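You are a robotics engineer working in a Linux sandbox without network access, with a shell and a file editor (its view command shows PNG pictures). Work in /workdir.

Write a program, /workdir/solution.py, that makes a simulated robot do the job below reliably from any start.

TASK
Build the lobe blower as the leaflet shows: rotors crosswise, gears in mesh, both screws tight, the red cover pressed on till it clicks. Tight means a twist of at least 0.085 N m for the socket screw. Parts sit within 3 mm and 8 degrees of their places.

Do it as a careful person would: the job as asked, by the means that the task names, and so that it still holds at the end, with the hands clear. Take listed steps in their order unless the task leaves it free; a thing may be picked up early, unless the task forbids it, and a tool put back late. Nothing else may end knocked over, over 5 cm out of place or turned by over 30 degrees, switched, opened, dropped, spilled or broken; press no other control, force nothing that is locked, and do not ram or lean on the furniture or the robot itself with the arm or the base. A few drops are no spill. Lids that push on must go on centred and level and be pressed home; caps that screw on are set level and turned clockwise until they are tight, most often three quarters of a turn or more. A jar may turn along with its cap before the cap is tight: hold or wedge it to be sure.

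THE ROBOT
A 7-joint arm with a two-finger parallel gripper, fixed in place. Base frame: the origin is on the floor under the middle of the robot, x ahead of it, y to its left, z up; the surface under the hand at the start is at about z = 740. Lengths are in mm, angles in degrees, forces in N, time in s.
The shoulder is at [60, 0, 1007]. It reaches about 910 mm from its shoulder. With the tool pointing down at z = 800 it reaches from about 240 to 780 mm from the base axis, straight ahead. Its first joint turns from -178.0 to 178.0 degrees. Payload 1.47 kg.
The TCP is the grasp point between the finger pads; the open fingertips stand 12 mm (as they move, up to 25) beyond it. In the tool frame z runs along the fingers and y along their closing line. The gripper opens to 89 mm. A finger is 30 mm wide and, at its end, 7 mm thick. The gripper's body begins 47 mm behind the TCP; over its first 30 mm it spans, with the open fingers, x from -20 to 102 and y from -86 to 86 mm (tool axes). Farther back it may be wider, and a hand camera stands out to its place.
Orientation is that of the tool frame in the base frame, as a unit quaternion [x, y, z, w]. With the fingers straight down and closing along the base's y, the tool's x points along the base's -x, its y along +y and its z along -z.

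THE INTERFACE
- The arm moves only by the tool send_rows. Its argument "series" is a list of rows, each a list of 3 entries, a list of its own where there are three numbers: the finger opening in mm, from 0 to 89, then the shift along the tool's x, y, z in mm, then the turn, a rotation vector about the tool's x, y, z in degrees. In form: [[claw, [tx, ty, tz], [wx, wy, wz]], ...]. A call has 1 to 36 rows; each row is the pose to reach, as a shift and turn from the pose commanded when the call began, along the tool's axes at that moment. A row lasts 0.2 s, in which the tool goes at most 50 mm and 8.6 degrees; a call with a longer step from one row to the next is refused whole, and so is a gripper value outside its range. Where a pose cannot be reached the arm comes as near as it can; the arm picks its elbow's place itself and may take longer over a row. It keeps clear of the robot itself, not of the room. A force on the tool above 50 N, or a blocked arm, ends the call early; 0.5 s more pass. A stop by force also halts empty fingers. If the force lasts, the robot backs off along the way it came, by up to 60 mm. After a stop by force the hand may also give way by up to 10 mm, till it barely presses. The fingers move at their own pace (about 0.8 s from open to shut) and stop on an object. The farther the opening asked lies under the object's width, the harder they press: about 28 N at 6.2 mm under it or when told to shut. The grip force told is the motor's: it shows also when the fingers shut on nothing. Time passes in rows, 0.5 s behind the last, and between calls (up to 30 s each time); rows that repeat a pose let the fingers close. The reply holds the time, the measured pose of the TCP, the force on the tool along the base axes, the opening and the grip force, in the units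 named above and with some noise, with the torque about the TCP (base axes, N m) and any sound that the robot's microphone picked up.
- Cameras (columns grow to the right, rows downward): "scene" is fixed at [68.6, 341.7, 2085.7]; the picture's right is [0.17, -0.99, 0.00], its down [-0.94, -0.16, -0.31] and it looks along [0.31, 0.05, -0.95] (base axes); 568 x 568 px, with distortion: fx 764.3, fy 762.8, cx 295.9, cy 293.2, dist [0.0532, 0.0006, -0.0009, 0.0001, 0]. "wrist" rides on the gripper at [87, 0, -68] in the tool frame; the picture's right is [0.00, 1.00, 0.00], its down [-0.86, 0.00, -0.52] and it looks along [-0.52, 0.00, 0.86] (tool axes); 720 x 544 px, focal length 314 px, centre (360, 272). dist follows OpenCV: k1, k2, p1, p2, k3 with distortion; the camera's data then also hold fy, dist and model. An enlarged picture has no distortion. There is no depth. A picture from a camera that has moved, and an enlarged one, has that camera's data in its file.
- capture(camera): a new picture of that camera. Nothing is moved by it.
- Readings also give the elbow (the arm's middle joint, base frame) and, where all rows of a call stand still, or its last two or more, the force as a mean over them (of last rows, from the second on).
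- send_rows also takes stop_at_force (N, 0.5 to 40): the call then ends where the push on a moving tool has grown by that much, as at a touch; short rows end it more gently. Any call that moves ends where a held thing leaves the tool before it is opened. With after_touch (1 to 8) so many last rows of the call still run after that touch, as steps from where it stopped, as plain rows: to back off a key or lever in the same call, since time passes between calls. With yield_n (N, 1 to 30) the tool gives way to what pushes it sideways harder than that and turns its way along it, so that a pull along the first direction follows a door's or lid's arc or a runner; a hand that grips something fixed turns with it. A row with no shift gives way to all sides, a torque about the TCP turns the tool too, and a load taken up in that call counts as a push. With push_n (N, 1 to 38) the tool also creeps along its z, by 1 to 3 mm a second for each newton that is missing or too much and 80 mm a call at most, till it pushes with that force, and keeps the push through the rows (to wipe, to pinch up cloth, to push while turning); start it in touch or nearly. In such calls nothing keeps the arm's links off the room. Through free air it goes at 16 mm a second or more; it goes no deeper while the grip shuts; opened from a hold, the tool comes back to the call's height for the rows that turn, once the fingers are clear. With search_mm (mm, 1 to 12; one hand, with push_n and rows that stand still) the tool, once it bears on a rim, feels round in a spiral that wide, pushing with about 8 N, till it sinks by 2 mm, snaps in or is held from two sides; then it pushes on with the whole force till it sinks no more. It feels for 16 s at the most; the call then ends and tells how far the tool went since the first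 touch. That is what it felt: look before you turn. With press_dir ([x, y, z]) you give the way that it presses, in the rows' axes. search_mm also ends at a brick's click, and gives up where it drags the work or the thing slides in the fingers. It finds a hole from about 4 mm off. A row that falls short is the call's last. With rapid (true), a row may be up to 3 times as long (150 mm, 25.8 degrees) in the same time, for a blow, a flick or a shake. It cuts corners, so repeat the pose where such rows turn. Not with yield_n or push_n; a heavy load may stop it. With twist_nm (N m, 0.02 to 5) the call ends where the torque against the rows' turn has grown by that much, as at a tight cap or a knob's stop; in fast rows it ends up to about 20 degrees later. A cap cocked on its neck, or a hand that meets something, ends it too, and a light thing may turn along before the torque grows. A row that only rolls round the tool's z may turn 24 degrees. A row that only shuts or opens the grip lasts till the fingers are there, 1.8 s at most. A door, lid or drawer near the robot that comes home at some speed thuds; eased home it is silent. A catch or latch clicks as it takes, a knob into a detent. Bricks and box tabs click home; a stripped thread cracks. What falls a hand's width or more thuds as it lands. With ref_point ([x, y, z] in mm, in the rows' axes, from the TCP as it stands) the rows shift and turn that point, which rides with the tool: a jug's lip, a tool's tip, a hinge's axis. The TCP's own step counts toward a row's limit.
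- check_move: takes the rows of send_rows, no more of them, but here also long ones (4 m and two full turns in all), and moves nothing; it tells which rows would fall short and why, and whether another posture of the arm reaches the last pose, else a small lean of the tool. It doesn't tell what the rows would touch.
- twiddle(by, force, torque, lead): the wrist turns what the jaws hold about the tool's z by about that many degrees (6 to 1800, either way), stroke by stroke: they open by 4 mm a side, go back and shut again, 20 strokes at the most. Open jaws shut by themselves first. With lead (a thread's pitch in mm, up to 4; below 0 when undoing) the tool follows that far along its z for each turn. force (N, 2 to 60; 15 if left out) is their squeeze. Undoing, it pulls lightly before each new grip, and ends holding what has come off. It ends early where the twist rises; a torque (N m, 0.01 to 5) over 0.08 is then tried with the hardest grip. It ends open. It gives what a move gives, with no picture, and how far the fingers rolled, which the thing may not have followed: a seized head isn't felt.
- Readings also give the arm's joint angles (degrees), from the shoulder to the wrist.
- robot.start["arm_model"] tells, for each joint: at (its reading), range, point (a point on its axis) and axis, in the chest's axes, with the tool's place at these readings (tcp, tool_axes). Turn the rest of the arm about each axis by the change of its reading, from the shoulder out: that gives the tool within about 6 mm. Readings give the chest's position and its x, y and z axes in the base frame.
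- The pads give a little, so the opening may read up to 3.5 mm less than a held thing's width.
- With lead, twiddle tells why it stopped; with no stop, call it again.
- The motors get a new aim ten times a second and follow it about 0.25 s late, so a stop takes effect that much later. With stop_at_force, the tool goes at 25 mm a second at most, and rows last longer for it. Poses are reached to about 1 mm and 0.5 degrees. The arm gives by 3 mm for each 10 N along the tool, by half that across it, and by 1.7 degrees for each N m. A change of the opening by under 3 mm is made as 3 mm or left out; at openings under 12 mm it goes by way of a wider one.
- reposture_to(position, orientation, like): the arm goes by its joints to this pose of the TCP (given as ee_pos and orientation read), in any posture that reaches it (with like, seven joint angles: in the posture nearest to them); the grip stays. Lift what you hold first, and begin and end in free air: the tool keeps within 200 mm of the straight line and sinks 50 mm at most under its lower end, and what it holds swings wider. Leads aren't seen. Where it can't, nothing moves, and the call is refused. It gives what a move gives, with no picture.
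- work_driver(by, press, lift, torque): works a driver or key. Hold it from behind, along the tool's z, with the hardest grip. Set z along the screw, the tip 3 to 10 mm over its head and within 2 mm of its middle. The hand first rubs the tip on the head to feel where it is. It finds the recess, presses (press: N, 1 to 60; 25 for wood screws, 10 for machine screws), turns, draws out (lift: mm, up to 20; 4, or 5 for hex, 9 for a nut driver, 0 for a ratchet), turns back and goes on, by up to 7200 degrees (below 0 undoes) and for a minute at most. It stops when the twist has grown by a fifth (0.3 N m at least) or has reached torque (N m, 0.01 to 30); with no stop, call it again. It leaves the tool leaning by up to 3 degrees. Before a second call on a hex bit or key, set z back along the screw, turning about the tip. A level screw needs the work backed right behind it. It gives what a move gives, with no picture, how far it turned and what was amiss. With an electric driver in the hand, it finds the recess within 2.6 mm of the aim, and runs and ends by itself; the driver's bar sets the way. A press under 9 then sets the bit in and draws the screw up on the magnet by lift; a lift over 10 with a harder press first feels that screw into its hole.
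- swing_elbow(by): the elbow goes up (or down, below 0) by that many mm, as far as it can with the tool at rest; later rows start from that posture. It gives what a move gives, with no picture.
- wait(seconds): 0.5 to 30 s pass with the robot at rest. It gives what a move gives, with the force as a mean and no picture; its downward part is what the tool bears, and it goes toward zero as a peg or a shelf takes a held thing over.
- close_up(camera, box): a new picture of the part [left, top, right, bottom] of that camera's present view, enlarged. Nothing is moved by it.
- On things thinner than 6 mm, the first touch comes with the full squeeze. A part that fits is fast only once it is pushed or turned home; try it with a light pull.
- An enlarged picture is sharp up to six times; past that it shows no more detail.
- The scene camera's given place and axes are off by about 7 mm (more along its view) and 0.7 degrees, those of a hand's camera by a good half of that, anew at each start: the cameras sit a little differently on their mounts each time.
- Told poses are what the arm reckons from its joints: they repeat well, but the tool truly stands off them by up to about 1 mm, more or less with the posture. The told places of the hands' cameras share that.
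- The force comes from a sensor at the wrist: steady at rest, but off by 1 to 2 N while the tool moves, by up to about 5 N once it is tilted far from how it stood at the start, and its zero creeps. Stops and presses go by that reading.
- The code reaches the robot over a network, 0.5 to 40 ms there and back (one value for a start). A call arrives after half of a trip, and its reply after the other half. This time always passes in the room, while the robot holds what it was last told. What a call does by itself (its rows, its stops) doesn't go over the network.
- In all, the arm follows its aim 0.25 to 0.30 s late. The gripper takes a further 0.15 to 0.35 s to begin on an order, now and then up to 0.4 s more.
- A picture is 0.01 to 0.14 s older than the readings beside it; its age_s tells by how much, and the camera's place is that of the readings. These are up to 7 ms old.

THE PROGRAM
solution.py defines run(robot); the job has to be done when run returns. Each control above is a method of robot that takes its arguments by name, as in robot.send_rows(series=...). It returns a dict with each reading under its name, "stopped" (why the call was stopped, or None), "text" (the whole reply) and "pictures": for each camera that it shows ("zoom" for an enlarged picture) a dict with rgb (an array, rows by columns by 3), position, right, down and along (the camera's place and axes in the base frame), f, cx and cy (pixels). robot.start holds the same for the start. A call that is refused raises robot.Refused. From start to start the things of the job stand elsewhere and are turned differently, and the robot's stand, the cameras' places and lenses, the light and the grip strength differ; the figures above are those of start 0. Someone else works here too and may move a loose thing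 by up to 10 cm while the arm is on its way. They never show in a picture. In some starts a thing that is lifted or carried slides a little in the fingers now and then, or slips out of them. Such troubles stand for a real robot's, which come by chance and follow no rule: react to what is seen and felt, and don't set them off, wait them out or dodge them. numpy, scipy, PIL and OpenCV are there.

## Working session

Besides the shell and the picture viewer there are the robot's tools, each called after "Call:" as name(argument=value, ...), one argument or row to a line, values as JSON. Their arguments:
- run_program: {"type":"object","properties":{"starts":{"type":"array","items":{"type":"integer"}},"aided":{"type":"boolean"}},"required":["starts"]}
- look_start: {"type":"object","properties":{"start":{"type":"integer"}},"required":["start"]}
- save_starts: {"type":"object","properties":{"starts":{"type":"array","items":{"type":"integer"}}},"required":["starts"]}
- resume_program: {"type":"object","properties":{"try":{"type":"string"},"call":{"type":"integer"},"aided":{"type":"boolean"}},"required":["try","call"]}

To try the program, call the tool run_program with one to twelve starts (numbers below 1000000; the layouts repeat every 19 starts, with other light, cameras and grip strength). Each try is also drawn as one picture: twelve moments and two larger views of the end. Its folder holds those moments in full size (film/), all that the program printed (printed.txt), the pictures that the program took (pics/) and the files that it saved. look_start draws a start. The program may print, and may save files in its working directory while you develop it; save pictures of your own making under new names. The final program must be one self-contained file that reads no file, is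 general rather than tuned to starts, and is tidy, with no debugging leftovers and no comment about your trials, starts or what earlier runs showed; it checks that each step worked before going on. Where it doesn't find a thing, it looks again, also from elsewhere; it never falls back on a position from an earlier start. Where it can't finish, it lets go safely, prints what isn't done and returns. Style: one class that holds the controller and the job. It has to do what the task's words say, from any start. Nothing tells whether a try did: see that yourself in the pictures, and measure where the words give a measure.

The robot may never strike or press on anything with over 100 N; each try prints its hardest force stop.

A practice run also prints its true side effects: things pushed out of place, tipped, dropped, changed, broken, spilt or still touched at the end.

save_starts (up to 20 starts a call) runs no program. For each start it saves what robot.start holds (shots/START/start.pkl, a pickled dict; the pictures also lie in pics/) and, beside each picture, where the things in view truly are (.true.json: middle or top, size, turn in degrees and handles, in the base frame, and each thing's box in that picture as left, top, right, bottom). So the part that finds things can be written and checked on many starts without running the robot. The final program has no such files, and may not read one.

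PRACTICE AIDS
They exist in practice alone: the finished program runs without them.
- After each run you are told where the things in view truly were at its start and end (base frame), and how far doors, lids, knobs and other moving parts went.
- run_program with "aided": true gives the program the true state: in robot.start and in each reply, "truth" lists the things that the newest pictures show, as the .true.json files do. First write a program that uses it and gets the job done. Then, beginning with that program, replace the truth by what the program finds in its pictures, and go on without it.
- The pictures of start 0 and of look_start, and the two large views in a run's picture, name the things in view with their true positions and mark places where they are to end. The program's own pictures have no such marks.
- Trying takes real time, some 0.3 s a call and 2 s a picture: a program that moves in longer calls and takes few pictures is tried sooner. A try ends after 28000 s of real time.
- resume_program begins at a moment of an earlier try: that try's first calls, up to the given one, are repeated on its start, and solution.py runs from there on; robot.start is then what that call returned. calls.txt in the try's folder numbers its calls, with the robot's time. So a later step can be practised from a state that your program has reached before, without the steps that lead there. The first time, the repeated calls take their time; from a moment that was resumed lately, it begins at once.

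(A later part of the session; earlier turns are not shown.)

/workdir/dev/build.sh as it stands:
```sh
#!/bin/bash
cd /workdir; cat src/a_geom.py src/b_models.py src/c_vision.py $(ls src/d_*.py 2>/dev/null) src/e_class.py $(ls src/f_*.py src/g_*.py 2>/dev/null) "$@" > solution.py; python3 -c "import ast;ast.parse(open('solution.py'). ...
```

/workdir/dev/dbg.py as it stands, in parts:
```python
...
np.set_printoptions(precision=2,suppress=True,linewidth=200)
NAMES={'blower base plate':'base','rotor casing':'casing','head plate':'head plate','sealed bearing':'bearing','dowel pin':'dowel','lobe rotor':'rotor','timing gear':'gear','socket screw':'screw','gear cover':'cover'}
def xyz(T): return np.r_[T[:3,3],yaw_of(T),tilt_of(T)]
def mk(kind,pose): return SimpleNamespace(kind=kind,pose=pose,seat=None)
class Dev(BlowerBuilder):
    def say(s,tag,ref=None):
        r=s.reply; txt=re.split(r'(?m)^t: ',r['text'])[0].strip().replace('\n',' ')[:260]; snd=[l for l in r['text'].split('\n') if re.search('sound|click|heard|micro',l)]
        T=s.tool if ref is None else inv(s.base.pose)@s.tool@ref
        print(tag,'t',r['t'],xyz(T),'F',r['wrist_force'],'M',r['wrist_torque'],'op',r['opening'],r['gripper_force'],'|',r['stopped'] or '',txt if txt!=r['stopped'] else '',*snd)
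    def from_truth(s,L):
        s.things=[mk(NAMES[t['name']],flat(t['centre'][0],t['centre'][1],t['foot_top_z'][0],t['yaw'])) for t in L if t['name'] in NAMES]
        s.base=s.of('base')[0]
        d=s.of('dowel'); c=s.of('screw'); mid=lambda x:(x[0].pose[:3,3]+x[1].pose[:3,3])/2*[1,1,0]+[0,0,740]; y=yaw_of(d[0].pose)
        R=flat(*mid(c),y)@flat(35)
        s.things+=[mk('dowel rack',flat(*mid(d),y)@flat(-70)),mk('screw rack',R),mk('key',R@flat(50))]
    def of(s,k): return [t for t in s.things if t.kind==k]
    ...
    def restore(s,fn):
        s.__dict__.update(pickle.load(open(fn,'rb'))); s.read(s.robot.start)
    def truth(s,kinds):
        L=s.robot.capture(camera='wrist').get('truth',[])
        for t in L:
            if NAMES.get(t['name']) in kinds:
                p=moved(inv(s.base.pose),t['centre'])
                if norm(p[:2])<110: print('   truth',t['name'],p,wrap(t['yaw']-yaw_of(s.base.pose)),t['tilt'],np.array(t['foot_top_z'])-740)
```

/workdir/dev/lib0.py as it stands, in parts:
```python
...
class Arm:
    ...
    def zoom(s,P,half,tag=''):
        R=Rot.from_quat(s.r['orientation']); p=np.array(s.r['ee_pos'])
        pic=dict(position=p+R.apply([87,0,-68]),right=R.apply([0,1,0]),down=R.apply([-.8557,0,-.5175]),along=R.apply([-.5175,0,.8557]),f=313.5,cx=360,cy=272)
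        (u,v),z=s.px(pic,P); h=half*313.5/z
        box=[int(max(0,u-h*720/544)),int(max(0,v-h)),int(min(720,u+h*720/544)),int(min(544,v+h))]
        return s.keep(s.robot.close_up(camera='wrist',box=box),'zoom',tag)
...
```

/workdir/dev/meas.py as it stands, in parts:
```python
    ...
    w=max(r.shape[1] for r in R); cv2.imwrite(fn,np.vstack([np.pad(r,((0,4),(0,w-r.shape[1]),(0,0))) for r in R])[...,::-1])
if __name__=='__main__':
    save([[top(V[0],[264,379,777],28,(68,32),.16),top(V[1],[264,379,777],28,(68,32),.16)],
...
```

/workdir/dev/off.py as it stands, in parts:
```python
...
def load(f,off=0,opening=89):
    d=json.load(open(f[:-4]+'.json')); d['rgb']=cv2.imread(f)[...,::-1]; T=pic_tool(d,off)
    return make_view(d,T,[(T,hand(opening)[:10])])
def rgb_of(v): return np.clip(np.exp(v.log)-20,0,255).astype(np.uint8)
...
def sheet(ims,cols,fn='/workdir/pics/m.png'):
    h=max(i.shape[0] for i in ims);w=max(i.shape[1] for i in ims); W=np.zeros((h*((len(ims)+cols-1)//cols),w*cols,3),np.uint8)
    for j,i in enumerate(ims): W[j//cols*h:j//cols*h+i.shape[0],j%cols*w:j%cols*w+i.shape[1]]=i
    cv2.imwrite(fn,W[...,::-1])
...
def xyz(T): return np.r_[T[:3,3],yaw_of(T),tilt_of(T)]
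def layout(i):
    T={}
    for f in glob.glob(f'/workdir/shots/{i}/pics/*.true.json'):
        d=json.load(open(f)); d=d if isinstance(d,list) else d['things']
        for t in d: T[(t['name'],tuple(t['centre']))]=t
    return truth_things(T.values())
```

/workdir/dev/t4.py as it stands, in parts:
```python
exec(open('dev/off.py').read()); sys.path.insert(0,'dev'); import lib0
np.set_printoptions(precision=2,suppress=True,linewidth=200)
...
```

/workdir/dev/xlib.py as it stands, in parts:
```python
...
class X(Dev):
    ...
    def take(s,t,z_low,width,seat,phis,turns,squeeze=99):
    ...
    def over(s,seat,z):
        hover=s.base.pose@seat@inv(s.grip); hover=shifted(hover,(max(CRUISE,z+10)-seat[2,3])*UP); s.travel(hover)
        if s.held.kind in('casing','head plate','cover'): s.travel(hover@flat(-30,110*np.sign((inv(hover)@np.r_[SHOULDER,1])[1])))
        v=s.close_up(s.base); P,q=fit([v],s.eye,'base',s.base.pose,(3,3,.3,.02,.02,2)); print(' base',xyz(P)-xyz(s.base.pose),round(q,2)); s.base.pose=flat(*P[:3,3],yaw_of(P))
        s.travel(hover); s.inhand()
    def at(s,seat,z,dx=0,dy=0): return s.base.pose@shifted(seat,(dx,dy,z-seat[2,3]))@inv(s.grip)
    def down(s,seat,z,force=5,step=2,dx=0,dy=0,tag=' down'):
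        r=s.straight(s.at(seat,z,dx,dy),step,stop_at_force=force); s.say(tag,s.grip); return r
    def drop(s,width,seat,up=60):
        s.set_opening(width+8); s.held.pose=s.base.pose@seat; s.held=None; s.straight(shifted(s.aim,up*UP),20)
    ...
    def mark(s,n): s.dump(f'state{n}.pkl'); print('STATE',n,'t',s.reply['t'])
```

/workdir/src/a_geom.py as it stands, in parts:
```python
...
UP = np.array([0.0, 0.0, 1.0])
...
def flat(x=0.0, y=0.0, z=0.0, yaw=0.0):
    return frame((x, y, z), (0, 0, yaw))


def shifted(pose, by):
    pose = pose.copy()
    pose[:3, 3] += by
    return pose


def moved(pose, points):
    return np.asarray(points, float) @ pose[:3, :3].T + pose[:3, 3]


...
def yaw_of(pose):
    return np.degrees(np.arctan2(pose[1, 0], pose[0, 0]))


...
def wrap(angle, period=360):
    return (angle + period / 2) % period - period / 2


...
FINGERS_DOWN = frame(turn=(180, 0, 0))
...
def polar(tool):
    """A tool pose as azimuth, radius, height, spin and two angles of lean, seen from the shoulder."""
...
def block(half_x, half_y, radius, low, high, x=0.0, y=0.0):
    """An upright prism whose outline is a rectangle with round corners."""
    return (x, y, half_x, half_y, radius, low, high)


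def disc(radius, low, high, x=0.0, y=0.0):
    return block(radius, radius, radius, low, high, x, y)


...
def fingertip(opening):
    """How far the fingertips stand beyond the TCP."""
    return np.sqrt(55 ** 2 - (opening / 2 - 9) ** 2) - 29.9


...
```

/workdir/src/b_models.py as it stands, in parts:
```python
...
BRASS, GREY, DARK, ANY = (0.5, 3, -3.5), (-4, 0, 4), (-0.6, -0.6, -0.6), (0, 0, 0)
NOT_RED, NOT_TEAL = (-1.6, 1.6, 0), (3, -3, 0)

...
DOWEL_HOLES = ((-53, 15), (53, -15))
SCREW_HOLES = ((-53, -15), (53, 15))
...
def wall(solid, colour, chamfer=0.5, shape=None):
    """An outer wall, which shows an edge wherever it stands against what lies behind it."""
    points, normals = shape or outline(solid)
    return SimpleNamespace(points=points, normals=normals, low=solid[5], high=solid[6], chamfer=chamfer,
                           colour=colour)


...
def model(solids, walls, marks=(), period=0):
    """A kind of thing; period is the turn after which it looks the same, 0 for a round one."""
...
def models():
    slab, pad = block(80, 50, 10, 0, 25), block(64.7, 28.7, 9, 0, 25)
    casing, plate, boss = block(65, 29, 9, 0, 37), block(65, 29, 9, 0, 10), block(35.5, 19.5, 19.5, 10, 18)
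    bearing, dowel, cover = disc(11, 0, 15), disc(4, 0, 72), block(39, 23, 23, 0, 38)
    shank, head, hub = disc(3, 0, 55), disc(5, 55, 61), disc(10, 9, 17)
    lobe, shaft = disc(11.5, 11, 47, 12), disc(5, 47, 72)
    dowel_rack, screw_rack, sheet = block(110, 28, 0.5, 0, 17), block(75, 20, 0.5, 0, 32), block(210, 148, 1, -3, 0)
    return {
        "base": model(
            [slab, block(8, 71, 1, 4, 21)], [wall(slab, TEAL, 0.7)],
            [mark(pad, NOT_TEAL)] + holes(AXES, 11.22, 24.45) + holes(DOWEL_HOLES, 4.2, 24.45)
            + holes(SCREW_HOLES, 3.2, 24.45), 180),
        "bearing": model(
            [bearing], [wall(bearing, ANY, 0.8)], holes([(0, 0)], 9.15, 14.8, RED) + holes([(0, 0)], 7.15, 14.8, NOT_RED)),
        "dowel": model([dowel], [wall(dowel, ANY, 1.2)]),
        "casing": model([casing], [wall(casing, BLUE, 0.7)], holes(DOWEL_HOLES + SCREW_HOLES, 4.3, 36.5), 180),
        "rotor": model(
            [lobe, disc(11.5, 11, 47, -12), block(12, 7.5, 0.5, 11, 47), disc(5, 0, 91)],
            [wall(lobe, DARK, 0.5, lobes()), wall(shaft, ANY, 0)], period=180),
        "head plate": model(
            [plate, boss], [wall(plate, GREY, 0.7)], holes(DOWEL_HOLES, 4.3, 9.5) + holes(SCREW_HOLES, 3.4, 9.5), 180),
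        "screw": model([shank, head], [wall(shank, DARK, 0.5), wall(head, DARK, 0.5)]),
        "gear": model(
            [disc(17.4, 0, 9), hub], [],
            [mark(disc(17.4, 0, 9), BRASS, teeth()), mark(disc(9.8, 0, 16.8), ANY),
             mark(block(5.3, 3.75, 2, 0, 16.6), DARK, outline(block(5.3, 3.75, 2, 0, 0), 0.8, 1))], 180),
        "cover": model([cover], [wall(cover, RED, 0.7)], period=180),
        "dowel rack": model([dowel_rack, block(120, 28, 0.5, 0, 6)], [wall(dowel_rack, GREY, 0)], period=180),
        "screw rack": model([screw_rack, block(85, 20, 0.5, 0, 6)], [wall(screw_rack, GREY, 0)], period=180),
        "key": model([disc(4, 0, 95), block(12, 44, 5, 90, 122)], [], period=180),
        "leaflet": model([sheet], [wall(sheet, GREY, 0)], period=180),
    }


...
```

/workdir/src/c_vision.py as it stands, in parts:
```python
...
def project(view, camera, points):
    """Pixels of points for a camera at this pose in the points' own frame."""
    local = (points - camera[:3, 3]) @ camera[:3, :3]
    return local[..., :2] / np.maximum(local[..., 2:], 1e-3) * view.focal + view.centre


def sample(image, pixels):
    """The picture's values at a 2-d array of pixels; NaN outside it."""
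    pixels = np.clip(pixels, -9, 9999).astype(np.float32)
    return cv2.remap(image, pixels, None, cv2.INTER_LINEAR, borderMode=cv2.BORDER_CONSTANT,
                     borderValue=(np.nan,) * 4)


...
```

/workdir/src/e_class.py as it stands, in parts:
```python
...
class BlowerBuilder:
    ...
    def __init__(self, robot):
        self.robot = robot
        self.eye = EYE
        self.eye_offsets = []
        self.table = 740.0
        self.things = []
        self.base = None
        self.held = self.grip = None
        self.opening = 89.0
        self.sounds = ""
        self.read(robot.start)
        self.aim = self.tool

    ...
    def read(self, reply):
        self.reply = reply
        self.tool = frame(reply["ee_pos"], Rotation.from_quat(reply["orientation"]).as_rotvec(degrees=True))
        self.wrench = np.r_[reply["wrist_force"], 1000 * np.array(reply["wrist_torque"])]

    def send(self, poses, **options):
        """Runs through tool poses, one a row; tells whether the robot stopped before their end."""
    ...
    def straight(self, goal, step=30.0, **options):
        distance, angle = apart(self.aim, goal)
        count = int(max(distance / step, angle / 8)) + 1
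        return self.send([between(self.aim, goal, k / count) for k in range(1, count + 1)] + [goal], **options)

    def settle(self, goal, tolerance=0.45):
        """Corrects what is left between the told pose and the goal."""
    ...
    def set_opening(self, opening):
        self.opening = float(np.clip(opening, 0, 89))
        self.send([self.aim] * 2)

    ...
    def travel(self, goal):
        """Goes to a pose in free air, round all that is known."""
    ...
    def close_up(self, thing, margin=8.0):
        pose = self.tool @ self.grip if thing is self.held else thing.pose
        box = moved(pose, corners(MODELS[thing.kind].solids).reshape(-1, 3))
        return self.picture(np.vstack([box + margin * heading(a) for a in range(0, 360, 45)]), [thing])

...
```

Call:
resume_program(
  try="runs/010_start5",
  call=405,
  aided=true,
)

```text
start 5: the program ran to its end; ended at 579 s after 97 calls; force stops 2, the hardest at 54 N; side effects: lb screw1 is still touched; picture: runs/011_start5/film.png
truly, at the start (base frame, mm): blower base plate middle [457.0, 210.0, 752.0], turned 26.0 degrees; rotor casing middle [264.0, 379.0, 758.0], turned 28.0 degrees; head plate middle [671.0, -82.0, 749.0], turned 43.0 degrees; sealed bearing middle [324.0, 614.0, 747.0], turned -56.0 degrees; sealed bearing middle [374.0, 352.0, 747.0], turned 28.0 degrees; dowel pin middle [304.0, 502.0, 781.0], turned -45.0 degrees; lobe rotor middle [378.0, 511.0, 785.0], turned -101.0 degrees; timing gear middle [522.0, 30.0, 748.0], turned -178.0 degrees; sealed bearing middle [194.0, 303.0, 747.0], turned -169.0 degrees; sealed bearing middle [122.0, 464.0, 747.0], turned 66.0 degrees; dowel pin middle [332.0, 474.0, 781.0], turned -45.0 degrees; lobe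 rotor middle [313.0, 263.0, 785.0], turned 164.0 degrees; timing gear middle [566.0, 118.0, 748.0], turned -154.0 degrees; socket screw middle [633.0, 187.0, 775.0], turned -45.0 degrees; socket screw middle [661.0, 159.0, 775.0], turned -45.0 degrees; gear cover middle [333.0, 112.0, 759.0], turned 117.0 degrees
truly, at the end (base frame, mm): blower base plate middle [457.0, 210.0, 752.0], turned 26.0 degrees; rotor casing middle [457.0, 210.0, 783.0], turned 26.0 degrees; head plate middle [456.0, 211.0, 811.0], turned 26.0 degrees; sealed bearing middle [324.0, 614.0, 747.0], turned -56.0 degrees; sealed bearing middle [374.0, 352.0, 747.0], turned 28.0 degrees; dowel pin middle [403.0, 200.0, 786.0], turned -93.0 degrees; lobe rotor middle [443.0, 203.0, 798.0], turned -154.0 degrees; timing gear middle [522.0, 30.0, 748.0], turned -178.0 degrees; dowel pin middle [511.0, 220.0, 786.0], turned -94.0 degrees; lobe rotor middle [471.0, 217.0, 798.0], turned 116.0 degrees; timing gear middle [566.0, 118.0, 748.0], turned -154.0 degrees; socket screw middle [416.0, 174.0, 795.0], turned -91.0 degrees; socket screw middle [661.0, 159.0, 775.0], turned -45.0 degrees; gear cover middle [333.0, 112.0, 759.0], turned 117.0 degrees; hex key middle [707.0, 113.0, 802.0], turned 45.0 degrees; leaflet middle [601.0, 583.0, 873.0], turned -40.0 degrees
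63 -0.    0.09] F [-0.5, 0.3, -2.5] M [-0.03, -0.08, 0.0] op 58.0 27.7 |  
 pre t 505.4 [ 0.28 -0.19 88.13 -0.    0.09] F [-0.4, 0.1, -2.7] M [0.0, -0.06, 0.0] op 58.0 27.3 |  
   31.3:0(0.6,0.1,1.1) 29.4:1(0.8,0.1,0.0) 27.0:0(0.3,0.1,0.3) 25.7:3(0.3,0.2,2.1) 23.0:-0(1.0,0.1,1.8) 20.5:-0(0.5,0.3,1.3) 18.6:-0(0.4,0.4,0.5) 17.1:-0(0.6,0.1,0.4) 14.9:-0(0.4,0.1,0.9) 13.2:0(0.5,0.1,0.9) 11.4:-0(0.4,0.3,2.1) 9.0:-0(0.8,0.1,0.2) 7.2:1(0.9,0.4,0.9) 7.0:5(0.3,0.3,2.5) 6.9:9(0.3,0.3,0.7) 6.8:18(0.4,0.1,2.0)
 pressed t 524.4 [-0.11 -0.4  61.83  0.11  0.09] F [-2.4, -0.2, 14.8] M [-0.02, 0.27, -0.01] op 58.0 28.0 |  
 eased t 526.5 [-0.29 -0.09 61.83 -0.    0.09] F [-0.2, -1.1, -2.4] M [0.04, -0.11, -0.05] op 58.0 27.5 |  
   truth head plate [ 0.43  0.5  71.06] -0.5191016619790503 0 [62. 80.]
STATE 5 t 529.7
screw plan (np.float64(10.061732058511476), np.float64(5.8511185441035405))
 seen [ 0.14  0.01 -0.3  -0.    0.02] 0.9354838709677419
 grip t 539.7 [632.9 186.6 824.8  15.4 180. ] F [-0.6, 0.0, -0.2] M [0.0, -0.08, 0.0] op 10.1 27.2 |  
 lifted t 542.7 [633.  186.9 929.9  15.4 180. ] F [-0.5, -0.1, -0.6] M [0.01, -0.06, 0.0] op 10.1 28.0 |  
 inhand [-0.89 -0.53  0.31] [ 0.32 -0.75  0.  ] 0.97
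 base [ 0.03 -0.57  0.04 -0.11  0.  ] 1.0
 inhand [-0.98 -0.54  0.42] [ 0.31 -0.67  0.  ] 0.95
 down t 549.9 [ -51.95  -14.47   78.12 -119.91    0.16] F [-0.5, 0.0, -0.8] M [0.03, -0.05, 0.0] op 10.1 28.2 |  
 pre t 555.8 [ -53.46  -15.75   74.82 -120.42    0.36] F [-0.5, 0.0, -0.8] M [0.0, -0.08, 0.0] op 10.1 27.6 |  
   6.5:0(1.1,0.4,0.5) 5.2:-0(0.3,0.3,0.3) 2.9:0(0.3,0.3,0.3) 1.1:0(0.3,0.5,0.3) -0.4:0(0.2,0.3,0.4)
 pressed t 561.8 [ -52.99  -15.14   65.62 -119.91    0.26] F [-0.2, -0.2, -0.4] M [0.04, -0.02, 0.0] op 10.1 27.9 |  
 eased t 563.8 [ -52.9   -15.18   65.62 -119.91    0.26] F [-0.2, -0.3, -0.5] M [0.04, -0.01, 0.0] op 10.1 27.6 |  
 down t 566.3 [ -53.04  -15.45   29.72 -120.42    0.26] F [-0.5, 0.3, -0.8] M [-0.04, -0.07, 0.0] op 10.1 28.1 |  
 pre t 572.3 [ -53.35  -15.41   28.72 -120.06    0.26] F [-0.4, -0.1, -0.4] M [0.02, -0.05, 0.0] op 10.1 27.1 |  
   15.6:-0(0.7,0.4,0.9) 13.3:0(0.6,0.3,0.8) 13.0:5(0.5,0.4,1.2) 12.9:8(0.3,0.2,0.7)
 pressed t 577.0 [ -52.87  -15.09   24.92 -119.8     0.11] F [-1.1, 0.0, 7.1] M [0.06, -0.05, 0.01] op 10.1 27.9 |  
 eased t 579.0 [ -53.06  -14.92   24.92 -119.8     0.16] F [-0.7, -0.1, -0.6] M [0.01, -0.09, 0.01] op 10.1 28.8 |  
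   truth socket screw [-52.52 -13.88  55.02] -117.40927204380215 2 [25. 86.]
STATE 6 t 579.0
```

```bash
cd /workdir; tail -1 runs/011_start5/calls.txt; cat > dev/x4.py <<'E'
def run(robot):
    s=X(robot); s.restore('/workdir/runs/011_start5/state6.pkl'); print(s.reply['joint angles'])
    for k in range(3):
        s.read(robot.twiddle(by=360,force=20,torque=.12,lead=1)); s.say('tw',s.grip); print(s.reply['joint angles']); s.truth(['screw'])
    s.aim=s.tool; s.opening=18; s.mark(7)
E
dev/build.sh dev/dbg.py dev/xlib.py dev/x4.py
```

```text
502 579.0 s capture
```

Call:
resume_program(
  try="runs/011_start5",
  call=502,
  aided=true,
)

```text
start 5: the program ran to its end; ended at 665 s after 6 calls; force stops 0; side effects: none; picture: runs/012_start5/film.png
truly, at the start (base frame, mm): blower base plate middle [457.0, 210.0, 752.0], turned 26.0 degrees; rotor casing middle [264.0, 379.0, 758.0], turned 28.0 degrees; head plate middle [671.0, -82.0, 749.0], turned 43.0 degrees; sealed bearing middle [324.0, 614.0, 747.0], turned -56.0 degrees; sealed bearing middle [374.0, 352.0, 747.0], turned 28.0 degrees; dowel pin middle [304.0, 502.0, 781.0], turned -45.0 degrees; lobe rotor middle [378.0, 511.0, 785.0], turned -101.0 degrees; timing gear middle [522.0, 30.0, 748.0], turned -178.0 degrees; sealed bearing middle [194.0, 303.0, 747.0], turned -169.0 degrees; sealed bearing middle [122.0, 464.0, 747.0], turned 66.0 degrees; dowel pin middle [332.0, 474.0, 781.0], turned -45.0 degrees; lobe rotor middle [313.0, 263.0, 785.0], turned 164.0 degrees; timing gear middle [566.0, 118.0, 748.0], turned -154.0 degrees; socket screw middle [633.0, 187.0, 775.0], turned -45.0 degrees; socket screw middle [661.0, 159.0, 775.0], turned -45.0 degrees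; gear cover middle [333.0, 112.0, 759.0], turned 117.0 degrees
truly, at the end (base frame, mm): blower base plate middle [457.0, 210.0, 752.0], turned 26.0 degrees; rotor casing middle [457.0, 210.0, 783.0], turned 26.0 degrees; head plate middle [457.0, 211.0, 811.0], turned 26.0 degrees; sealed bearing middle [324.0, 614.0, 747.0], turned -56.0 degrees; sealed bearing middle [374.0, 352.0, 747.0], turned 28.0 degrees; lobe rotor middle [443.0, 203.0, 798.0], turned -154.0 degrees; timing gear middle [522.0, 30.0, 748.0], turned -178.0 degrees; dowel pin middle [511.0, 220.0, 786.0], turned -94.0 degrees; lobe rotor middle [471.0, 217.0, 798.0], turned 116.0 degrees; timing gear middle [566.0, 118.0, 748.0], turned -154.0 degrees; socket screw middle [416.0, 173.0, 791.0], turned -86.0 degrees; socket screw middle [661.0, 159.0, 775.0], turned -45.0 degrees; gear cover middle [333.0, 112.0, 759.0], turned 117.0 degrees; hex key middle [707.0, 113.0, 802.0], turned 45.0 degrees; leaflet middle [601.0, 583.0, 873.0], turned -40.0 degrees
[19.7, -2.9, 6.2, 142.5, 0.4, 40.2, 58.6]
tw t 607.5 [ -52.98  -15.35   24.42 -120.06    0.34] F [-0.8, -0.3, -0.4] M [0.05, -0.11, 0.0] op 16.8 0.0 |  
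[16.0, -2.8, 10.0, 142.6, 0.4, 40.0, 59.0]
   truth socket screw [-52.97 -14.77  53.02] -116.40927204380215 0 [22. 83.]
tw t 636.0 [ -52.02  -16.43   23.82 -120.27    0.51] F [-0.5, 0.0, -0.4] M [0.0, -0.08, 0.0] op 15.5 0.0 |  
[14.1, -2.9, 11.8, 142.8, 0.7, 39.5, 58.8]
   truth socket screw [-52.97 -14.77  52.02] -115.40927204380215 0 [21. 82.]
tw t 664.7 [ -52.3   -16.01   22.33 -120.64    0.83] F [-0.5, 0.3, -0.5] M [-0.04, -0.08, 0.01] op 15.5 0.1 |  
[13.1, -2.9, 13.0, 143.2, 0.4, 38.9, 59.5]
   truth socket screw [-52.97 -14.77  51.02] -112.40927204380215 0 [20. 81.]
STATE 7 t 664.7
```

```bash
cd /workdir; tail -1 runs/012_start5/calls.txt; cat > dev/x4.py <<'E'
def run(robot):
    s=X(robot); s.restore('/workdir/runs/012_start5/state7.pkl'); s.held.pose=s.base.pose@flat(-53,-15,20); s.held=None
    tip=flat(0,0,fingertip(10)); x,y=SCREW_HOLES[0]; a0=np.degrees(np.arctan2(15,37))
    def P(z,a): return s.base.pose@flat(x,y,z+fingertip(10),a)@FINGERS_DOWN
    a=a0+90; print(polar(P(80,a)))
    def roll(z0,a1,z1,a2,step=22,**kw):
        n=int(abs(a2-a1)/step)+1; return s.send([P(z0+(z1-z0)*k/n,a1+(a2-a1)*k/n) for k in range(1,n+1)]+[P(z1,a2)],**kw)
    s.straight(shifted(s.aim,10*UP)); s.straight(P(85,a)); top=81
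    for k in range(6):
        z=max(top-4.8,73.2); s.opening=16; s.straight(P(z,a),4); s.settle(s.aim); s.set_opening(0); s.say('shut',tip); z1=max(z-.75,73)
        st=roll(z,a,z1,a-270,twist_nm=.06); s.say('turned',tip); top-=.75
        if st:
            b=yaw_of(inv(s.base.pose)@s.tool); b=a-(a-b)%360
            for j in range(14):
                s.send([P(z1,b-4*j-4)]*5); print((4*j+4,s.reply['wrist_torque'][2]),end=' ')
            s.set_opening(16); s.say('\nopen',tip); s.straight(shifted(s.aim,14*UP)); break
        s.set_opening(16); s.straight(P(84,a-270)); roll(84,a-270,84,a)
    s.truth(['screw']); s.mark(8)
E
dev/build.sh dev/dbg.py dev/xlib.py dev/x4.py
```

```text
508 664.8 s capture
```

Call:
resume_program(
  try="runs/012_start5",
  call=508,
  aided=true,
)

```text
start 5: the program ran to its end; ended at 771 s after 66 calls; force stops 0; side effects: none; picture: runs/013_start5/film.png
truly, at the start (base frame, mm): blower base plate middle [457.0, 210.0, 752.0], turned 26.0 degrees; rotor casing middle [264.0, 379.0, 758.0], turned 28.0 degrees; head plate middle [671.0, -82.0, 749.0], turned 43.0 degrees; sealed bearing middle [324.0, 614.0, 747.0], turned -56.0 degrees; sealed bearing middle [374.0, 352.0, 747.0], turned 28.0 degrees; dowel pin middle [304.0, 502.0, 781.0], turned -45.0 degrees; lobe rotor middle [378.0, 511.0, 785.0], turned -101.0 degrees; timing gear middle [522.0, 30.0, 748.0], turned -178.0 degrees; sealed bearing middle [194.0, 303.0, 747.0], turned -169.0 degrees; sealed bearing middle [122.0, 464.0, 747.0], turned 66.0 degrees; dowel pin middle [332.0, 474.0, 781.0], turned -45.0 degrees; lobe rotor middle [313.0, 263.0, 785.0], turned 164.0 degrees; timing gear middle [566.0, 118.0, 748.0], turned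 -154.0 degrees; socket screw middle [633.0, 187.0, 775.0], turned -45.0 degrees; socket screw middle [661.0, 159.0, 775.0], turned -45.0 degrees; gear cover middle [333.0, 112.0, 759.0], turned 117.0 degrees
truly, at the end (base frame, mm): blower base plate middle [457.0, 210.0, 752.0], turned 26.0 degrees; rotor casing middle [457.0, 210.0, 783.0], turned 26.0 degrees; head plate middle [457.0, 211.0, 811.0], turned 26.0 degrees; sealed bearing middle [324.0, 614.0, 747.0], turned -56.0 degrees; sealed bearing middle [374.0, 352.0, 747.0], turned 28.0 degrees; lobe rotor middle [443.0, 203.0, 798.0], turned -154.0 degrees; timing gear middle [522.0, 30.0, 748.0], turned -178.0 degrees; dowel pin middle [511.0, 220.0, 786.0], turned -94.0 degrees; lobe rotor middle [471.0, 217.0, 798.0], turned 116.0 degrees; timing gear middle [566.0, 118.0, 748.0], turned -154.0 degrees; socket screw middle [416.0, 173.0, 787.0], turned 171.0 degrees; socket screw middle [661.0, 159.0, 775.0], turned -45.0 degrees; gear cover middle [333.0, 112.0, 759.0], turned 117.0 degrees; hex key middle [707.0, 113.0, 802.0], turned 45.0 degrees; leaflet middle [601.0, 583.0, 873.0], turned -40.0 degrees
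[ 25.88 395.78 844.94 112.59   0.    -0.  ]
shut t 677.9 [-53.35 -14.45  75.76 111.75 179.74] F [0.0, 0.6, -0.8] M [0.01, -0.08, 0.0] op 9.7 27.7 |  
turned t 682.1 [ -53.42  -15.15   75.56 -158.4   179.66] F [-0.1, -1.2, 2.3] M [0.01, -0.09, 0.01] op 8.8 27.9 |  
shut t 694.7 [-53.14 -15.21  75.86 112.48 179.68] F [0.7, 1.6, -0.3] M [0.06, -0.16, 0.01] op 10.1 28.1 |  
turned t 698.9 [ -53.12  -15.25   74.86 -158.1   179.49] F [-0.4, 0.8, 3.0] M [-0.08, -0.05, 0.02] op 10.1 28.2 |  
shut t 711.6 [-52.89 -15.25  74.56 111.76 179.51] F [-0.6, -0.4, 0.4] M [0.0, -0.06, 0.0] op 8.4 27.7 |  
turned t 715.4 [ -52.94  -15.1    74.06 -158.1   179.59] F [0.0, 0.2, -0.7] M [-0.03, 0.0, 0.0] op 8.4 27.6 |  
shut t 728.1 [-53.29 -14.83  73.96 112.26 179.64] F [-1.4, -1.1, -0.5] M [-0.04, -0.05, 0.01] op 10.1 28.1 |  
turned t 732.2 [ -53.37  -15.25   73.06 -158.25  179.77] F [-2.1, -1.9, 0.6] M [-0.1, -0.06, 0.01] op 10.1 28.0 |  
shut t 744.9 [-53.32 -14.69  73.96 112.12 179.89] F [-0.9, 0.9, -0.3] M [-0.04, -0.1, 0.01] op 8.4 28.2 |  
turned t 746.8 [-53.04 -15.25  73.76   4.19 179.66] F [-1.0, 0.0, 0.4] M [-0.08, -0.01, -0.05] op 8.8 27.8 | stopped in row 7: the torque grew by the amount asked; the commanded pose is now the measured one 
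(4, 0.04) (8, 0.1) (12, 0.07) (16, 0.09) (20, 0.07) (24, 0.08) (28, 0.07) (32, 0.07) (36, 0.07) (40, 0.06) (44, 0.04) (48, 0.03) (52, -0.01) (56, -0.02) 
open t 770.4 [-52.31 -14.67  72.66 -51.48 179.64] F [-0.6, 0.1, -0.6] M [0.0, -0.09, 0.0] op 16.4 0.0 |  
   truth socket screw [-52.97 -14.77  47.02] 144.59072795619784 0 [17. 78.]
STATE 8 t 771.4
```

```bash
cd /workdir; tail -1 runs/013_start5/calls.txt; cat > dev/x4.py <<'E'
def run(robot):
    s=X(robot); s.restore('/workdir/runs/013_start5/state8.pkl')
    tip=flat(0,0,fingertip(10)); x,y=SCREW_HOLES[0]; a0=np.degrees(np.arctan2(15,37))
    def P(z,a): return s.base.pose@flat(x,y,z+fingertip(10),a)@FINGERS_DOWN
    for a,z in((a0-90+20,72.6),(a0+20,72.6)):
        s.opening=16; s.straight(P(86,a)); s.straight(P(z,a),4); s.settle(s.aim,.3); s.set_opening(0); s.say('shut',tip)
        for j in range(16):
            s.send([P(z,a-3*j-3)]*5); print('%.2f/%.1f/%.1f'%(s.reply['wrist_torque'][2],s.reply['opening'],s.tool[2,3]-740-tip[2,3]),end=' ')
        print(); s.truth(['screw']); s.set_opening(16); s.straight(shifted(s.aim,14*UP))
    s.straight(P(86,a0)); s.straight(P(72.8,a0),4)
    s.read(robot.twiddle(by=90,force=60,torque=.2,lead=1)); print(s.reply['text'][:500].replace('\n',' ')); s.truth(['screw']); s.aim=s.tool
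    s.straight(shifted(s.aim,60*UP))
    k=s.of('key')[0]; s.opening=40
    for spin,back in((0,0),(90,0),(90,-50),(180,0),(0,80)):
        T=k.pose@flat(0,0,150,spin)@FINGERS_DOWN@flat(-back)
        try: s.travel(T); s.close_up(k)
        except Trouble as e: print(spin,e)
    s.mark(9)
E
dev/build.sh dev/dbg.py dev/xlib.py dev/x4.py
```

```text
574 771.4 s capture
```

Call:
resume_program(
  try="runs/013_start5",
  call=574,
  aided=true,
)

```text
start 5: the program ran to its end; ended at 879 s after 71 calls; force stops 0; side effects: none; picture: runs/014_start5/film.png
truly, at the start (base frame, mm): blower base plate middle [457.0, 210.0, 752.0], turned 26.0 degrees; rotor casing middle [264.0, 379.0, 758.0], turned 28.0 degrees; head plate middle [671.0, -82.0, 749.0], turned 43.0 degrees; sealed bearing middle [324.0, 614.0, 747.0], turned -56.0 degrees; sealed bearing middle [374.0, 352.0, 747.0], turned 28.0 degrees; dowel pin middle [304.0, 502.0, 781.0], turned -45.0 degrees; lobe rotor middle [378.0, 511.0, 785.0], turned -101.0 degrees; timing gear middle [522.0, 30.0, 748.0], turned -178.0 degrees; sealed bearing middle [194.0, 303.0, 747.0], turned -169.0 degrees; sealed bearing middle [122.0, 464.0, 747.0], turned 66.0 degrees; dowel pin middle [332.0, 474.0, 781.0], turned -45.0 degrees; lobe rotor middle [313.0, 263.0, 785.0], turned 164.0 degrees; timing gear middle [566.0, 118.0, 748.0], turned -154.0 degrees; socket screw middle [633.0, 187.0, 775.0], turned -45.0 degrees; socket screw middle [661.0, 159.0, 775.0], turned -45.0 degrees; gear cover middle [333.0, 112.0, 759.0], turned 117.0 degrees
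truly, at the end (base frame, mm): blower base plate middle [457.0, 210.0, 752.0], turned 26.0 degrees; rotor casing middle [457.0, 210.0, 783.0], turned 26.0 degrees; head plate middle [457.0, 211.0, 811.0], turned 26.0 degrees; sealed bearing middle [324.0, 614.0, 747.0], turned -56.0 degrees; sealed bearing middle [374.0, 352.0, 747.0], turned 28.0 degrees; dowel pin middle [403.0, 200.0, 786.0], turned -93.0 degrees; timing gear middle [522.0, 30.0, 748.0], turned -178.0 degrees; timing gear middle [566.0, 118.0, 748.0], turned -154.0 degrees; socket screw middle [416.0, 173.0, 787.0], turned 167.0 degrees; socket screw middle [661.0, 159.0, 775.0], turned -45.0 degrees; gear cover middle [333.0, 112.0, 759.0], turned 117.0 degrees; hex key middle [707.0, 113.0, 802.0], turned 45.0 degrees; leaflet middle [601.0, 583.0, 873.0], turned -40.0 degrees
shut t 779.3 [-53.45 -14.95  71.96 -47.97 179.66] F [-0.4, -0.5, -0.4] M [0.0, -0.03, -0.02] op 9.7 27.9 |  
0.01/9.7/72.0 -0.02/9.2/72.0 -0.05/9.2/72.1 -0.04/8.8/72.1 0.01/8.8/72.3 0.06/8.4/72.4 0.05/8.8/72.8 0.06/8.8/72.9 0.09/9.2/73.0 0.08/9.2/73.1 0.08/9.7/73.1 0.08/9.7/73.1 0.09/9.7/73.2 0.05/9.7/73.2 0.04/10.1/73.2 0.07/10.1/73.2 
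   truth socket screw [-52.97 -14.77  47.02] 141.59072795619784 0 [17. 78.]
shut t 818.8 [-52.48 -14.63  72.96  41.99 179.89] F [0.4, -0.7, -0.6] M [0.02, -0.08, 0.02] op 9.2 28.3 |  
0.05/9.7/73.0 0.05/9.7/73.0 0.08/9.7/73.0 0.06/9.7/73.1 0.07/9.7/73.1 0.05/10.1/73.1 0.04/10.1/73.1 0.03/10.1/73.2 0.00/10.1/73.2 0.03/9.7/73.2 -0.02/9.7/73.2 -0.01/9.7/73.2 -0.02/9.2/73.2 -0.03/9.2/73.0 -0.03/9.2/73.1 -0.01/8.8/73.2 
   truth socket screw [-52.97 -14.77  47.02] 141.59072795619784 0 [17. 78.]
t: 858.4 ee_pos: [416.6, 172.3, 838.6] orientation: [0.936, -0.353, -0.003, -0.001] wrist_force: [-0.8, 0.4, -0.2] mean force: [-0.68, 0.33, -0.25] wrist_torque: [-0.06, -0.12, 0.0] opening: 16.0 gripper_force: 0.0 joint angles: [18.8, -1.7, 6.9, 142.4, 0.8, 39.4, 66.4] elbow: [99.1, 20.0, 1301.1] chest position: [-0.0, 0.1, 1007.1] chest axes: [[1.0, 0.0, 0.0], [0.0, 1.0, 0.0], [0.0, 0.0, 1.0]] stops so far: 2, the hardest at 54 N fingers rolled: 90.0 strokes: 2
   truth socket screw [-52.97 -14.77  47.02] 140.59072795619784 0 [17. 78.]
STATE 9 t 879.3
```

```bash
cd /workdir; cat > dev/t5.py <<'E'
exec(open('dev/off.py').read())
from types import SimpleNamespace
S=pickle.load(open('runs/014_start5/state9.pkl','rb')); eye=S['eye']; off=-np.median(S['eye_offsets'],axis=0)
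K=[t for t in S['things'] if t.kind=='key'][0].pose; print(xyz(K))
W=[load(f,off) for f in sorted(glob.glob('runs/014_start5/pics/*zoom.png'))]
def plane(v,T,ex,ey,xr,yr,res,grid=5):
    x=np.arange(xr[0],xr[1],res);y=np.arange(yr[1],yr[0],-res); X,Y=np.meshgrid(x,y)
    P=moved(T,X[...,None]*np.array(ex)+Y[...,None]*np.array(ey))
    im=np.nan_to_num(sample(rgb_of(v).astype(np.float32),project(v,v.tool@eye,P))).clip(0,255).astype(np.uint8).copy(); ov=im.copy()
    for g in np.arange(np.ceil(xr[0]/grid)*grid,xr[1],grid):
        i=int(round((g-xr[0])/res)); cv2.line(ov,(i,0),(i,9999),(0,255,0),1); g%10==0 and cv2.putText(im,f'{g:g}',(i,10),0,.35,(0,255,255))
    for g in np.arange(np.ceil(yr[0]/grid)*grid,yr[1],grid):
        i=int(round((yr[1]-g)/res)); cv2.line(ov,(0,i),(9999,i),(0,255,0),1); g%10==0 and cv2.putText(im,f'{g:g}',(0,i),0,.35,(0,255,255))
    return cv2.addWeighted(im,.8,ov,.2,0)
if __name__=='__main__':
    ims=[cv2.resize(rgb_of(v),(480,363)) for v in W[:3]]
    ims+=[plane(W[0],K,(0,1,0),(0,0,1),(-48,48),(55,127),.2),plane(W[2],K,(1,0,0),(0,0,1),(-48,48),(55,127),.2),plane(W[4],K@flat(0,0,110),(0,1,0),(1,0,0),(-48,48),(-36,36),.2)]
    sheet(ims,3); print([moved(inv(K),(v.tool@eye)[:3,3]) for v in W])
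E
python3 dev/t5.py
```

```text
[707.1 112.9 740.  -45.    0. ]
[array([ 85.18,  -2.42, 215.66]), array([  3.36,  86.42, 215.56]), array([  3.93, 136.91, 215.67]), array([-86.12,   4.27, 215.97]), array([  5.84,  -3.11, 215.74])]
```

View /workdir/pics/m.png

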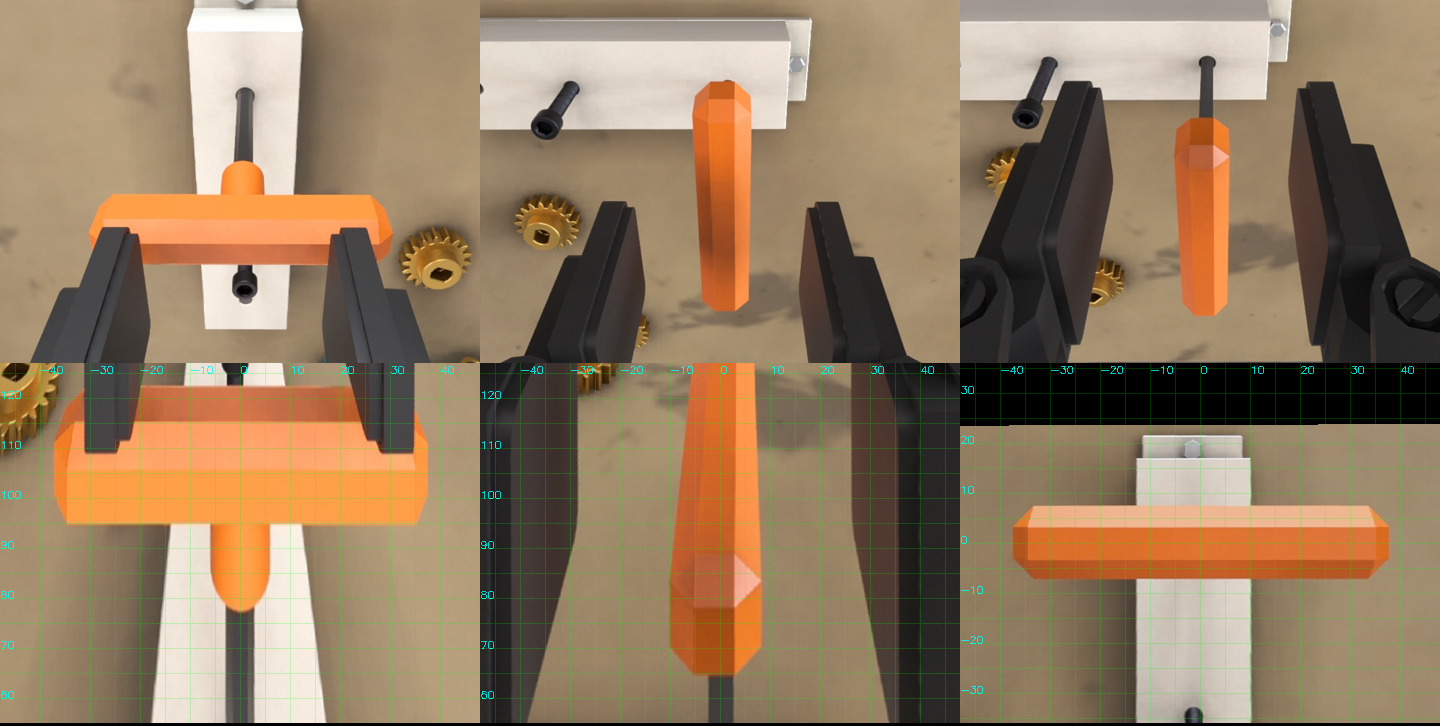

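```bash
cd /workdir; python3 - <<'E'
s=open('src/b_models.py').read()
s=s.replace('''"key": model([disc(4, 0, 95), block(12, 44, 5, 90, 122)], [], period=180),''','''"key": model([bit, sleeve, handle], [wall(bit, DARK, 0.4), wall(sleeve, ORANGE, 2), wall(handle, ORANGE, 4)], period=180),''')
s=s.replace('''    dowel_rack, screw_rack, sheet''','''    bit, sleeve, handle = disc(2.7, 0, 81), disc(5.5, 81, 100), block(36.5, 7, 4.1, 100, 114)
    dowel_rack, screw_rack, sheet''')
s=s.replace("NOT_RED, NOT_TEAL = ","ORANGE, NOT_RED, NOT_TEAL = (1.2, 0, -1.2), ")
s=s.replace("lobe, shaft = disc(11.5, 11, 47, 12), disc(5, 47, 72)","lobe, shaft = disc(11.5, 11.5, 47.5, 12), disc(5, 47.5, 72)").replace("disc(11.5, 11, 47, -12), block(12, 7.5, 0.5, 11, 47)","disc(11.5, 11.5, 47.5, -12), block(12, 7.5, 0.5, 11.5, 47.5)")
open('src/b_models.py','w').write(s)
s=open('dev/dbg.py').read()
s=s.replace("mk('key',R@flat(50))","mk('key',R@flat(50,0,5,90))").replace("'gear cover':'cover'}","'gear cover':'cover','hex key':'key'}").replace("for t in L if t['name'] in NAMES]","for t in L if t['name'] in NAMES and t['name']!='hex key']")
open('dev/dbg.py','w').write(s)
E
python3 - <<'E'
exec(open('/workdir/dev/off.py').read())
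for i in range(19):
    T=layout(i); sc=[p for k,p in T if k=='screw']; B=[p for k,p in T if k=='base'][0]; y=yaw_of(sc[0]); K=flat(*(sc[0][:3,3]+sc[1][:3,3])/2,y)@flat(85,0,0,90)
    R=lambda p:round(polar(p)[1])
    print(i,'key',R(K),round(wrap(yaw_of(K)-polar(K)[0],180)),'screws',[R(p) for p in sc],'dowels',[R(p) for k,p in T if k=='dowel'],'holes',[R(B@flat(*h)) for h in SCREW_HOLES+DOWEL_HOLES],'key-base',round(norm(K[:2,3]-B[:2,3])))
E
tail -1 runs/014_start5/calls.txt; cat > dev/x4.py <<'E'
def run(robot):
    s=X(robot); s.restore('/workdir/runs/014_start5/state9.pkl'); k=s.of('key')[0]; k.pose=k.pose@flat(0,0,5,90); home=k.pose.copy()
    b=s.of('screw')[1]; x,y=SCREW_HOLES[1]
    seat=s.take(b,55.8,10,flat(x,y,25),range(0,360,30),range(0,360,30),10); s.over(seat,106)
    s.straight(s.at(seat,75)); s.settle(s.aim); s.down(seat,66); s.down(seat,30,step=4);s.down(seat,22); s.drop(10,seat); s.truth(['screw']); s.mark(10)
    seat=s.take(k,97,14,flat(x,y,86),(0,180),range(0,360,30)); s.over(seat,106); s.mark(11)
    s.straight(s.at(seat,91)); s.settle(s.aim); s.say('pre',s.grip)
    for j in range(2):
        s.read(robot.work_driver(by=3600,press=10,lift=5,torque=.2)); s.say('wd',s.grip); print(s.reply['text'].split('stops so far')[-1].replace('\n',' ')); s.aim=s.tool; s.truth(['screw','key'])
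    s.mark(12)
E
dev/build.sh dev/dbg.py dev/xlib.py dev/x4.py
```

```text
0 key 741 31 screws [694, 710] dowels [654, 643] holes [510, 468, 480, 498] key-base 352
1 key 741 31 screws [694, 710] dowels [654, 643] holes [550, 440, 544, 449] key-base 339
2 key 687 38 screws [627, 649] dowels [544, 535] holes [517, 449, 533, 430] key-base 358
3 key 757 39 screws [696, 718] dowels [584, 579] holes [470, 529, 499, 502] key-base 342
4 key 569 34 screws [517, 535] dowels [519, 502] holes [433, 391, 404, 421] key-base 320
5 key 657 35 screws [603, 622] dowels [558, 546] holes [396, 503, 397, 502] key-base 268
6 key 630 31 screws [582, 598] dowels [576, 561] holes [485, 375, 480, 381] key-base 398
7 key 657 35 screws [603, 622] dowels [558, 546] holes [507, 575, 488, 591] key-base 280
8 key 741 31 screws [694, 710] dowels [654, 643] holes [452, 558, 452, 558] key-base 373
9 key 687 38 screws [627, 649] dowels [544, 535] holes [367, 462, 359, 469] key-base 332
10 key 630 31 screws [582, 598] dowels [576, 561] holes [536, 510, 506, 539] key-base 372
11 key 605 27 screws [564, 578] dowels [599, 580] holes [576, 546, 547, 576] key-base 219
12 key 768 34 screws [715, 733] dowels [641, 634] holes [466, 571, 465, 572] key-base 396
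13 key 768 34 screws [715, 733] dowels [641, 634] holes [646, 718, 674, 691] key-base 245
14 key 657 35 screws [603, 622] dowels [558, 546] holes [550, 458, 558, 448] key-base 219
15 key 665 45 screws [595, 620] dowels [469, 463] holes [419, 406, 389, 435] key-base 375
16 key 680 33 screws [629, 646] dowels [591, 580] holes [404, 406, 374, 433] key-base 407
17 key 757 39 screws [696, 718] dowels [584, 579] holes [551, 587, 581, 558] key-base 336
18 key 605 27 screws [564, 578] dowels [599, 580] holes [353, 463, 365, 453] key-base 352
645 879.4 s close_up
```

Call:
resume_program(
  try="runs/014_start5",
  call=645,
  aided=true,
)

```text
start 5: the program ran to its end; ended at 1055 s after 56 calls; force stops 0; side effects: lb key is still touched; picture: runs/015_start5/film.png
truly, at the start (base frame, mm): blower base plate middle [457.0, 210.0, 752.0], turned 26.0 degrees; rotor casing middle [264.0, 379.0, 758.0], turned 28.0 degrees; head plate middle [671.0, -82.0, 749.0], turned 43.0 degrees; sealed bearing middle [324.0, 614.0, 747.0], turned -56.0 degrees; sealed bearing middle [374.0, 352.0, 747.0], turned 28.0 degrees; dowel pin middle [304.0, 502.0, 781.0], turned -45.0 degrees; lobe rotor middle [378.0, 511.0, 785.0], turned -101.0 degrees; timing gear middle [522.0, 30.0, 748.0], turned -178.0 degrees; sealed bearing middle [194.0, 303.0, 747.0], turned -169.0 degrees; sealed bearing middle [122.0, 464.0, 747.0], turned 66.0 degrees; dowel pin middle [332.0, 474.0, 781.0], turned -45.0 degrees; lobe rotor middle [313.0, 263.0, 785.0], turned 164.0 degrees; timing gear middle [566.0, 118.0, 748.0], turned -154.0 degrees; socket screw middle [633.0, 187.0, 775.0], turned -45.0 degrees; socket screw middle [661.0, 159.0, 775.0], turned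 -45.0 degrees; gear cover middle [333.0, 112.0, 759.0], turned 117.0 degrees
truly, at the end (base frame, mm): blower base plate middle [457.0, 210.0, 752.0], turned 26.0 degrees; rotor casing middle [457.0, 210.0, 783.0], turned 26.0 degrees; head plate middle [457.0, 211.0, 811.0], turned 26.0 degrees; sealed bearing middle [324.0, 614.0, 747.0], turned -56.0 degrees; sealed bearing middle [374.0, 352.0, 747.0], turned 28.0 degrees; dowel pin middle [403.0, 200.0, 786.0], turned -93.0 degrees; lobe rotor middle [443.0, 203.0, 798.0], turned -154.0 degrees; timing gear middle [522.0, 30.0, 748.0], turned -178.0 degrees; dowel pin middle [511.0, 220.0, 786.0], turned -94.0 degrees; lobe rotor middle [471.0, 217.0, 798.0], turned 116.0 degrees; timing gear middle [566.0, 118.0, 748.0], turned -154.0 degrees; socket screw middle [416.0, 173.0, 787.0], turned 167.0 degrees; socket screw middle [498.0, 247.0, 793.0], turned 104.0 degrees; gear cover middle [333.0, 112.0, 759.0], turned 117.0 degrees; hex key middle [497.0, 247.0, 882.0], turned -106.0 degrees; leaflet middle [601.0, 583.0, 873.0], turned -40.0 degrees
177351044115), np.float64(10.880836081345398))
 seen [ 0.23 -0.1  -0.36 -0.    0.03] 0.9193548387096774
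 grip t 889.1 [661.   158.9  826.   -15.06 180.  ] F [-0.3, -0.5, -0.2] M [0.08, -0.05, 0.01] op 8.4 27.8 |  
 lifted t 892.1 [660.5  158.6  931.4  -15.06 180.  ] F [0.1, -0.1, -0.7] M [0.03, 0.02, 0.01] op 8.4 27.4 |  
 inhand [-0.52 -0.12  0.18] [ 0.01 -0.87 -0.  ] 0.92
 base [-0.18 -0.5   0.16 -0.2   0.01] 0.92
 inhand [-0.47 -0.12  0.06] [ 0.01 -0.95 -0.  ] 0.96
 down t 904.0 [ 52.27  15.26  66.1  -30.5    0.11] F [-0.5, 0.1, -0.3] M [-0.01, -0.07, 0.01] op 8.4 28.0 |  
 down t 906.8 [ 52.27  15.26  29.8  -30.5    0.11] F [-0.6, -0.3, -0.5] M [0.04, -0.08, 0.01] op 8.4 27.8 |  
 down t 908.7 [ 53.01  15.27  22.4  -30.5    0.  ] F [0.3, 0.6, 0.1] M [-0.03, -0.08, 0.01] op 8.4 28.3 | stopped in row 6: the force on the tool changed by as much as was asked; the commanded pose now lies on the row's line, as far along as the tool got 
   truth socket screw [-52.53 -14.58  46.86] 140.7883842053268 0 [17. 78.]
   truth socket screw [53.72 15.59 52.86] -30.21161579467318 0 [23. 84.]
STATE 10 t 911.6
key plan (30.0, 30.0)
 seen [-0.22 -0.05 -0.88 -0.09  0.  ] 0.896551724137931
 grip t 922.9 [706.6  113.1  866.5   44.92 179.74] F [-0.3, 0.2, 0.2] M [0.02, -0.09, 0.01] op 14.1 27.9 |  
 lifted t 925.9 [706.2  113.   971.5   44.92 179.89] F [-0.5, -0.2, -1.3] M [0.04, -0.06, 0.01] op 14.1 27.8 |  
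 inhand [-0.46  0.46  0.2 ] [-0.32 -0.17  0.23] 0.89
 base [-0.01  0.08 -0.15  0.06  0.01] 0.92
 inhand [-0.42  0.45 -0.08] [-0.29 -0.26  0.23] 0.9
STATE 11 t 931.0
pre t 936.0 [52.1  14.35 91.03 -0.05  0.39] F [-0.5, 0.6, -1.4] M [-0.08, -0.08, 0.01] op 14.1 28.2 |  
wd t 992.9 [54.14 17.52 82.55 68.9   1.05] F [-2.5, -0.8, 4.4] M [-0.06, 0.01, 0.01] op 14.1 27.8 | the bit has found no recess 
: 2, the hardest at 54 N turned: 0.0 stopped: the bit has found no recess
   truth socket screw [-52.57 -14.6   47.01] 140.72868870805507 0 [17. 78.]
   truth socket screw [53.71 15.46 53.01] -145.27131129194495 0 [22. 83.]
   truth hex key [ 54.16  16.36 140.01] 68.72868870805505 1 [ 83. 198.]
wd t 1054.5 [  51.     14.68   83.55 -132.39    1.05] F [-0.4, 0.1, -1.2] M [-0.02, -0.05, 0.0] op 14.1 28.0 |  
: 2, the hardest at 54 N turned: 101.0
   truth socket screw [-52.57 -14.6   47.01] 140.72868870805507 0 [17. 78.]
   truth socket screw [53.71 15.46 53.01] 77.72868870805507 0 [22. 83.]
   truth hex key [ 52.82  15.9  142.01] -132.27131129194495 1 [ 85. 199.]
STATE 12 t 1054.5
```

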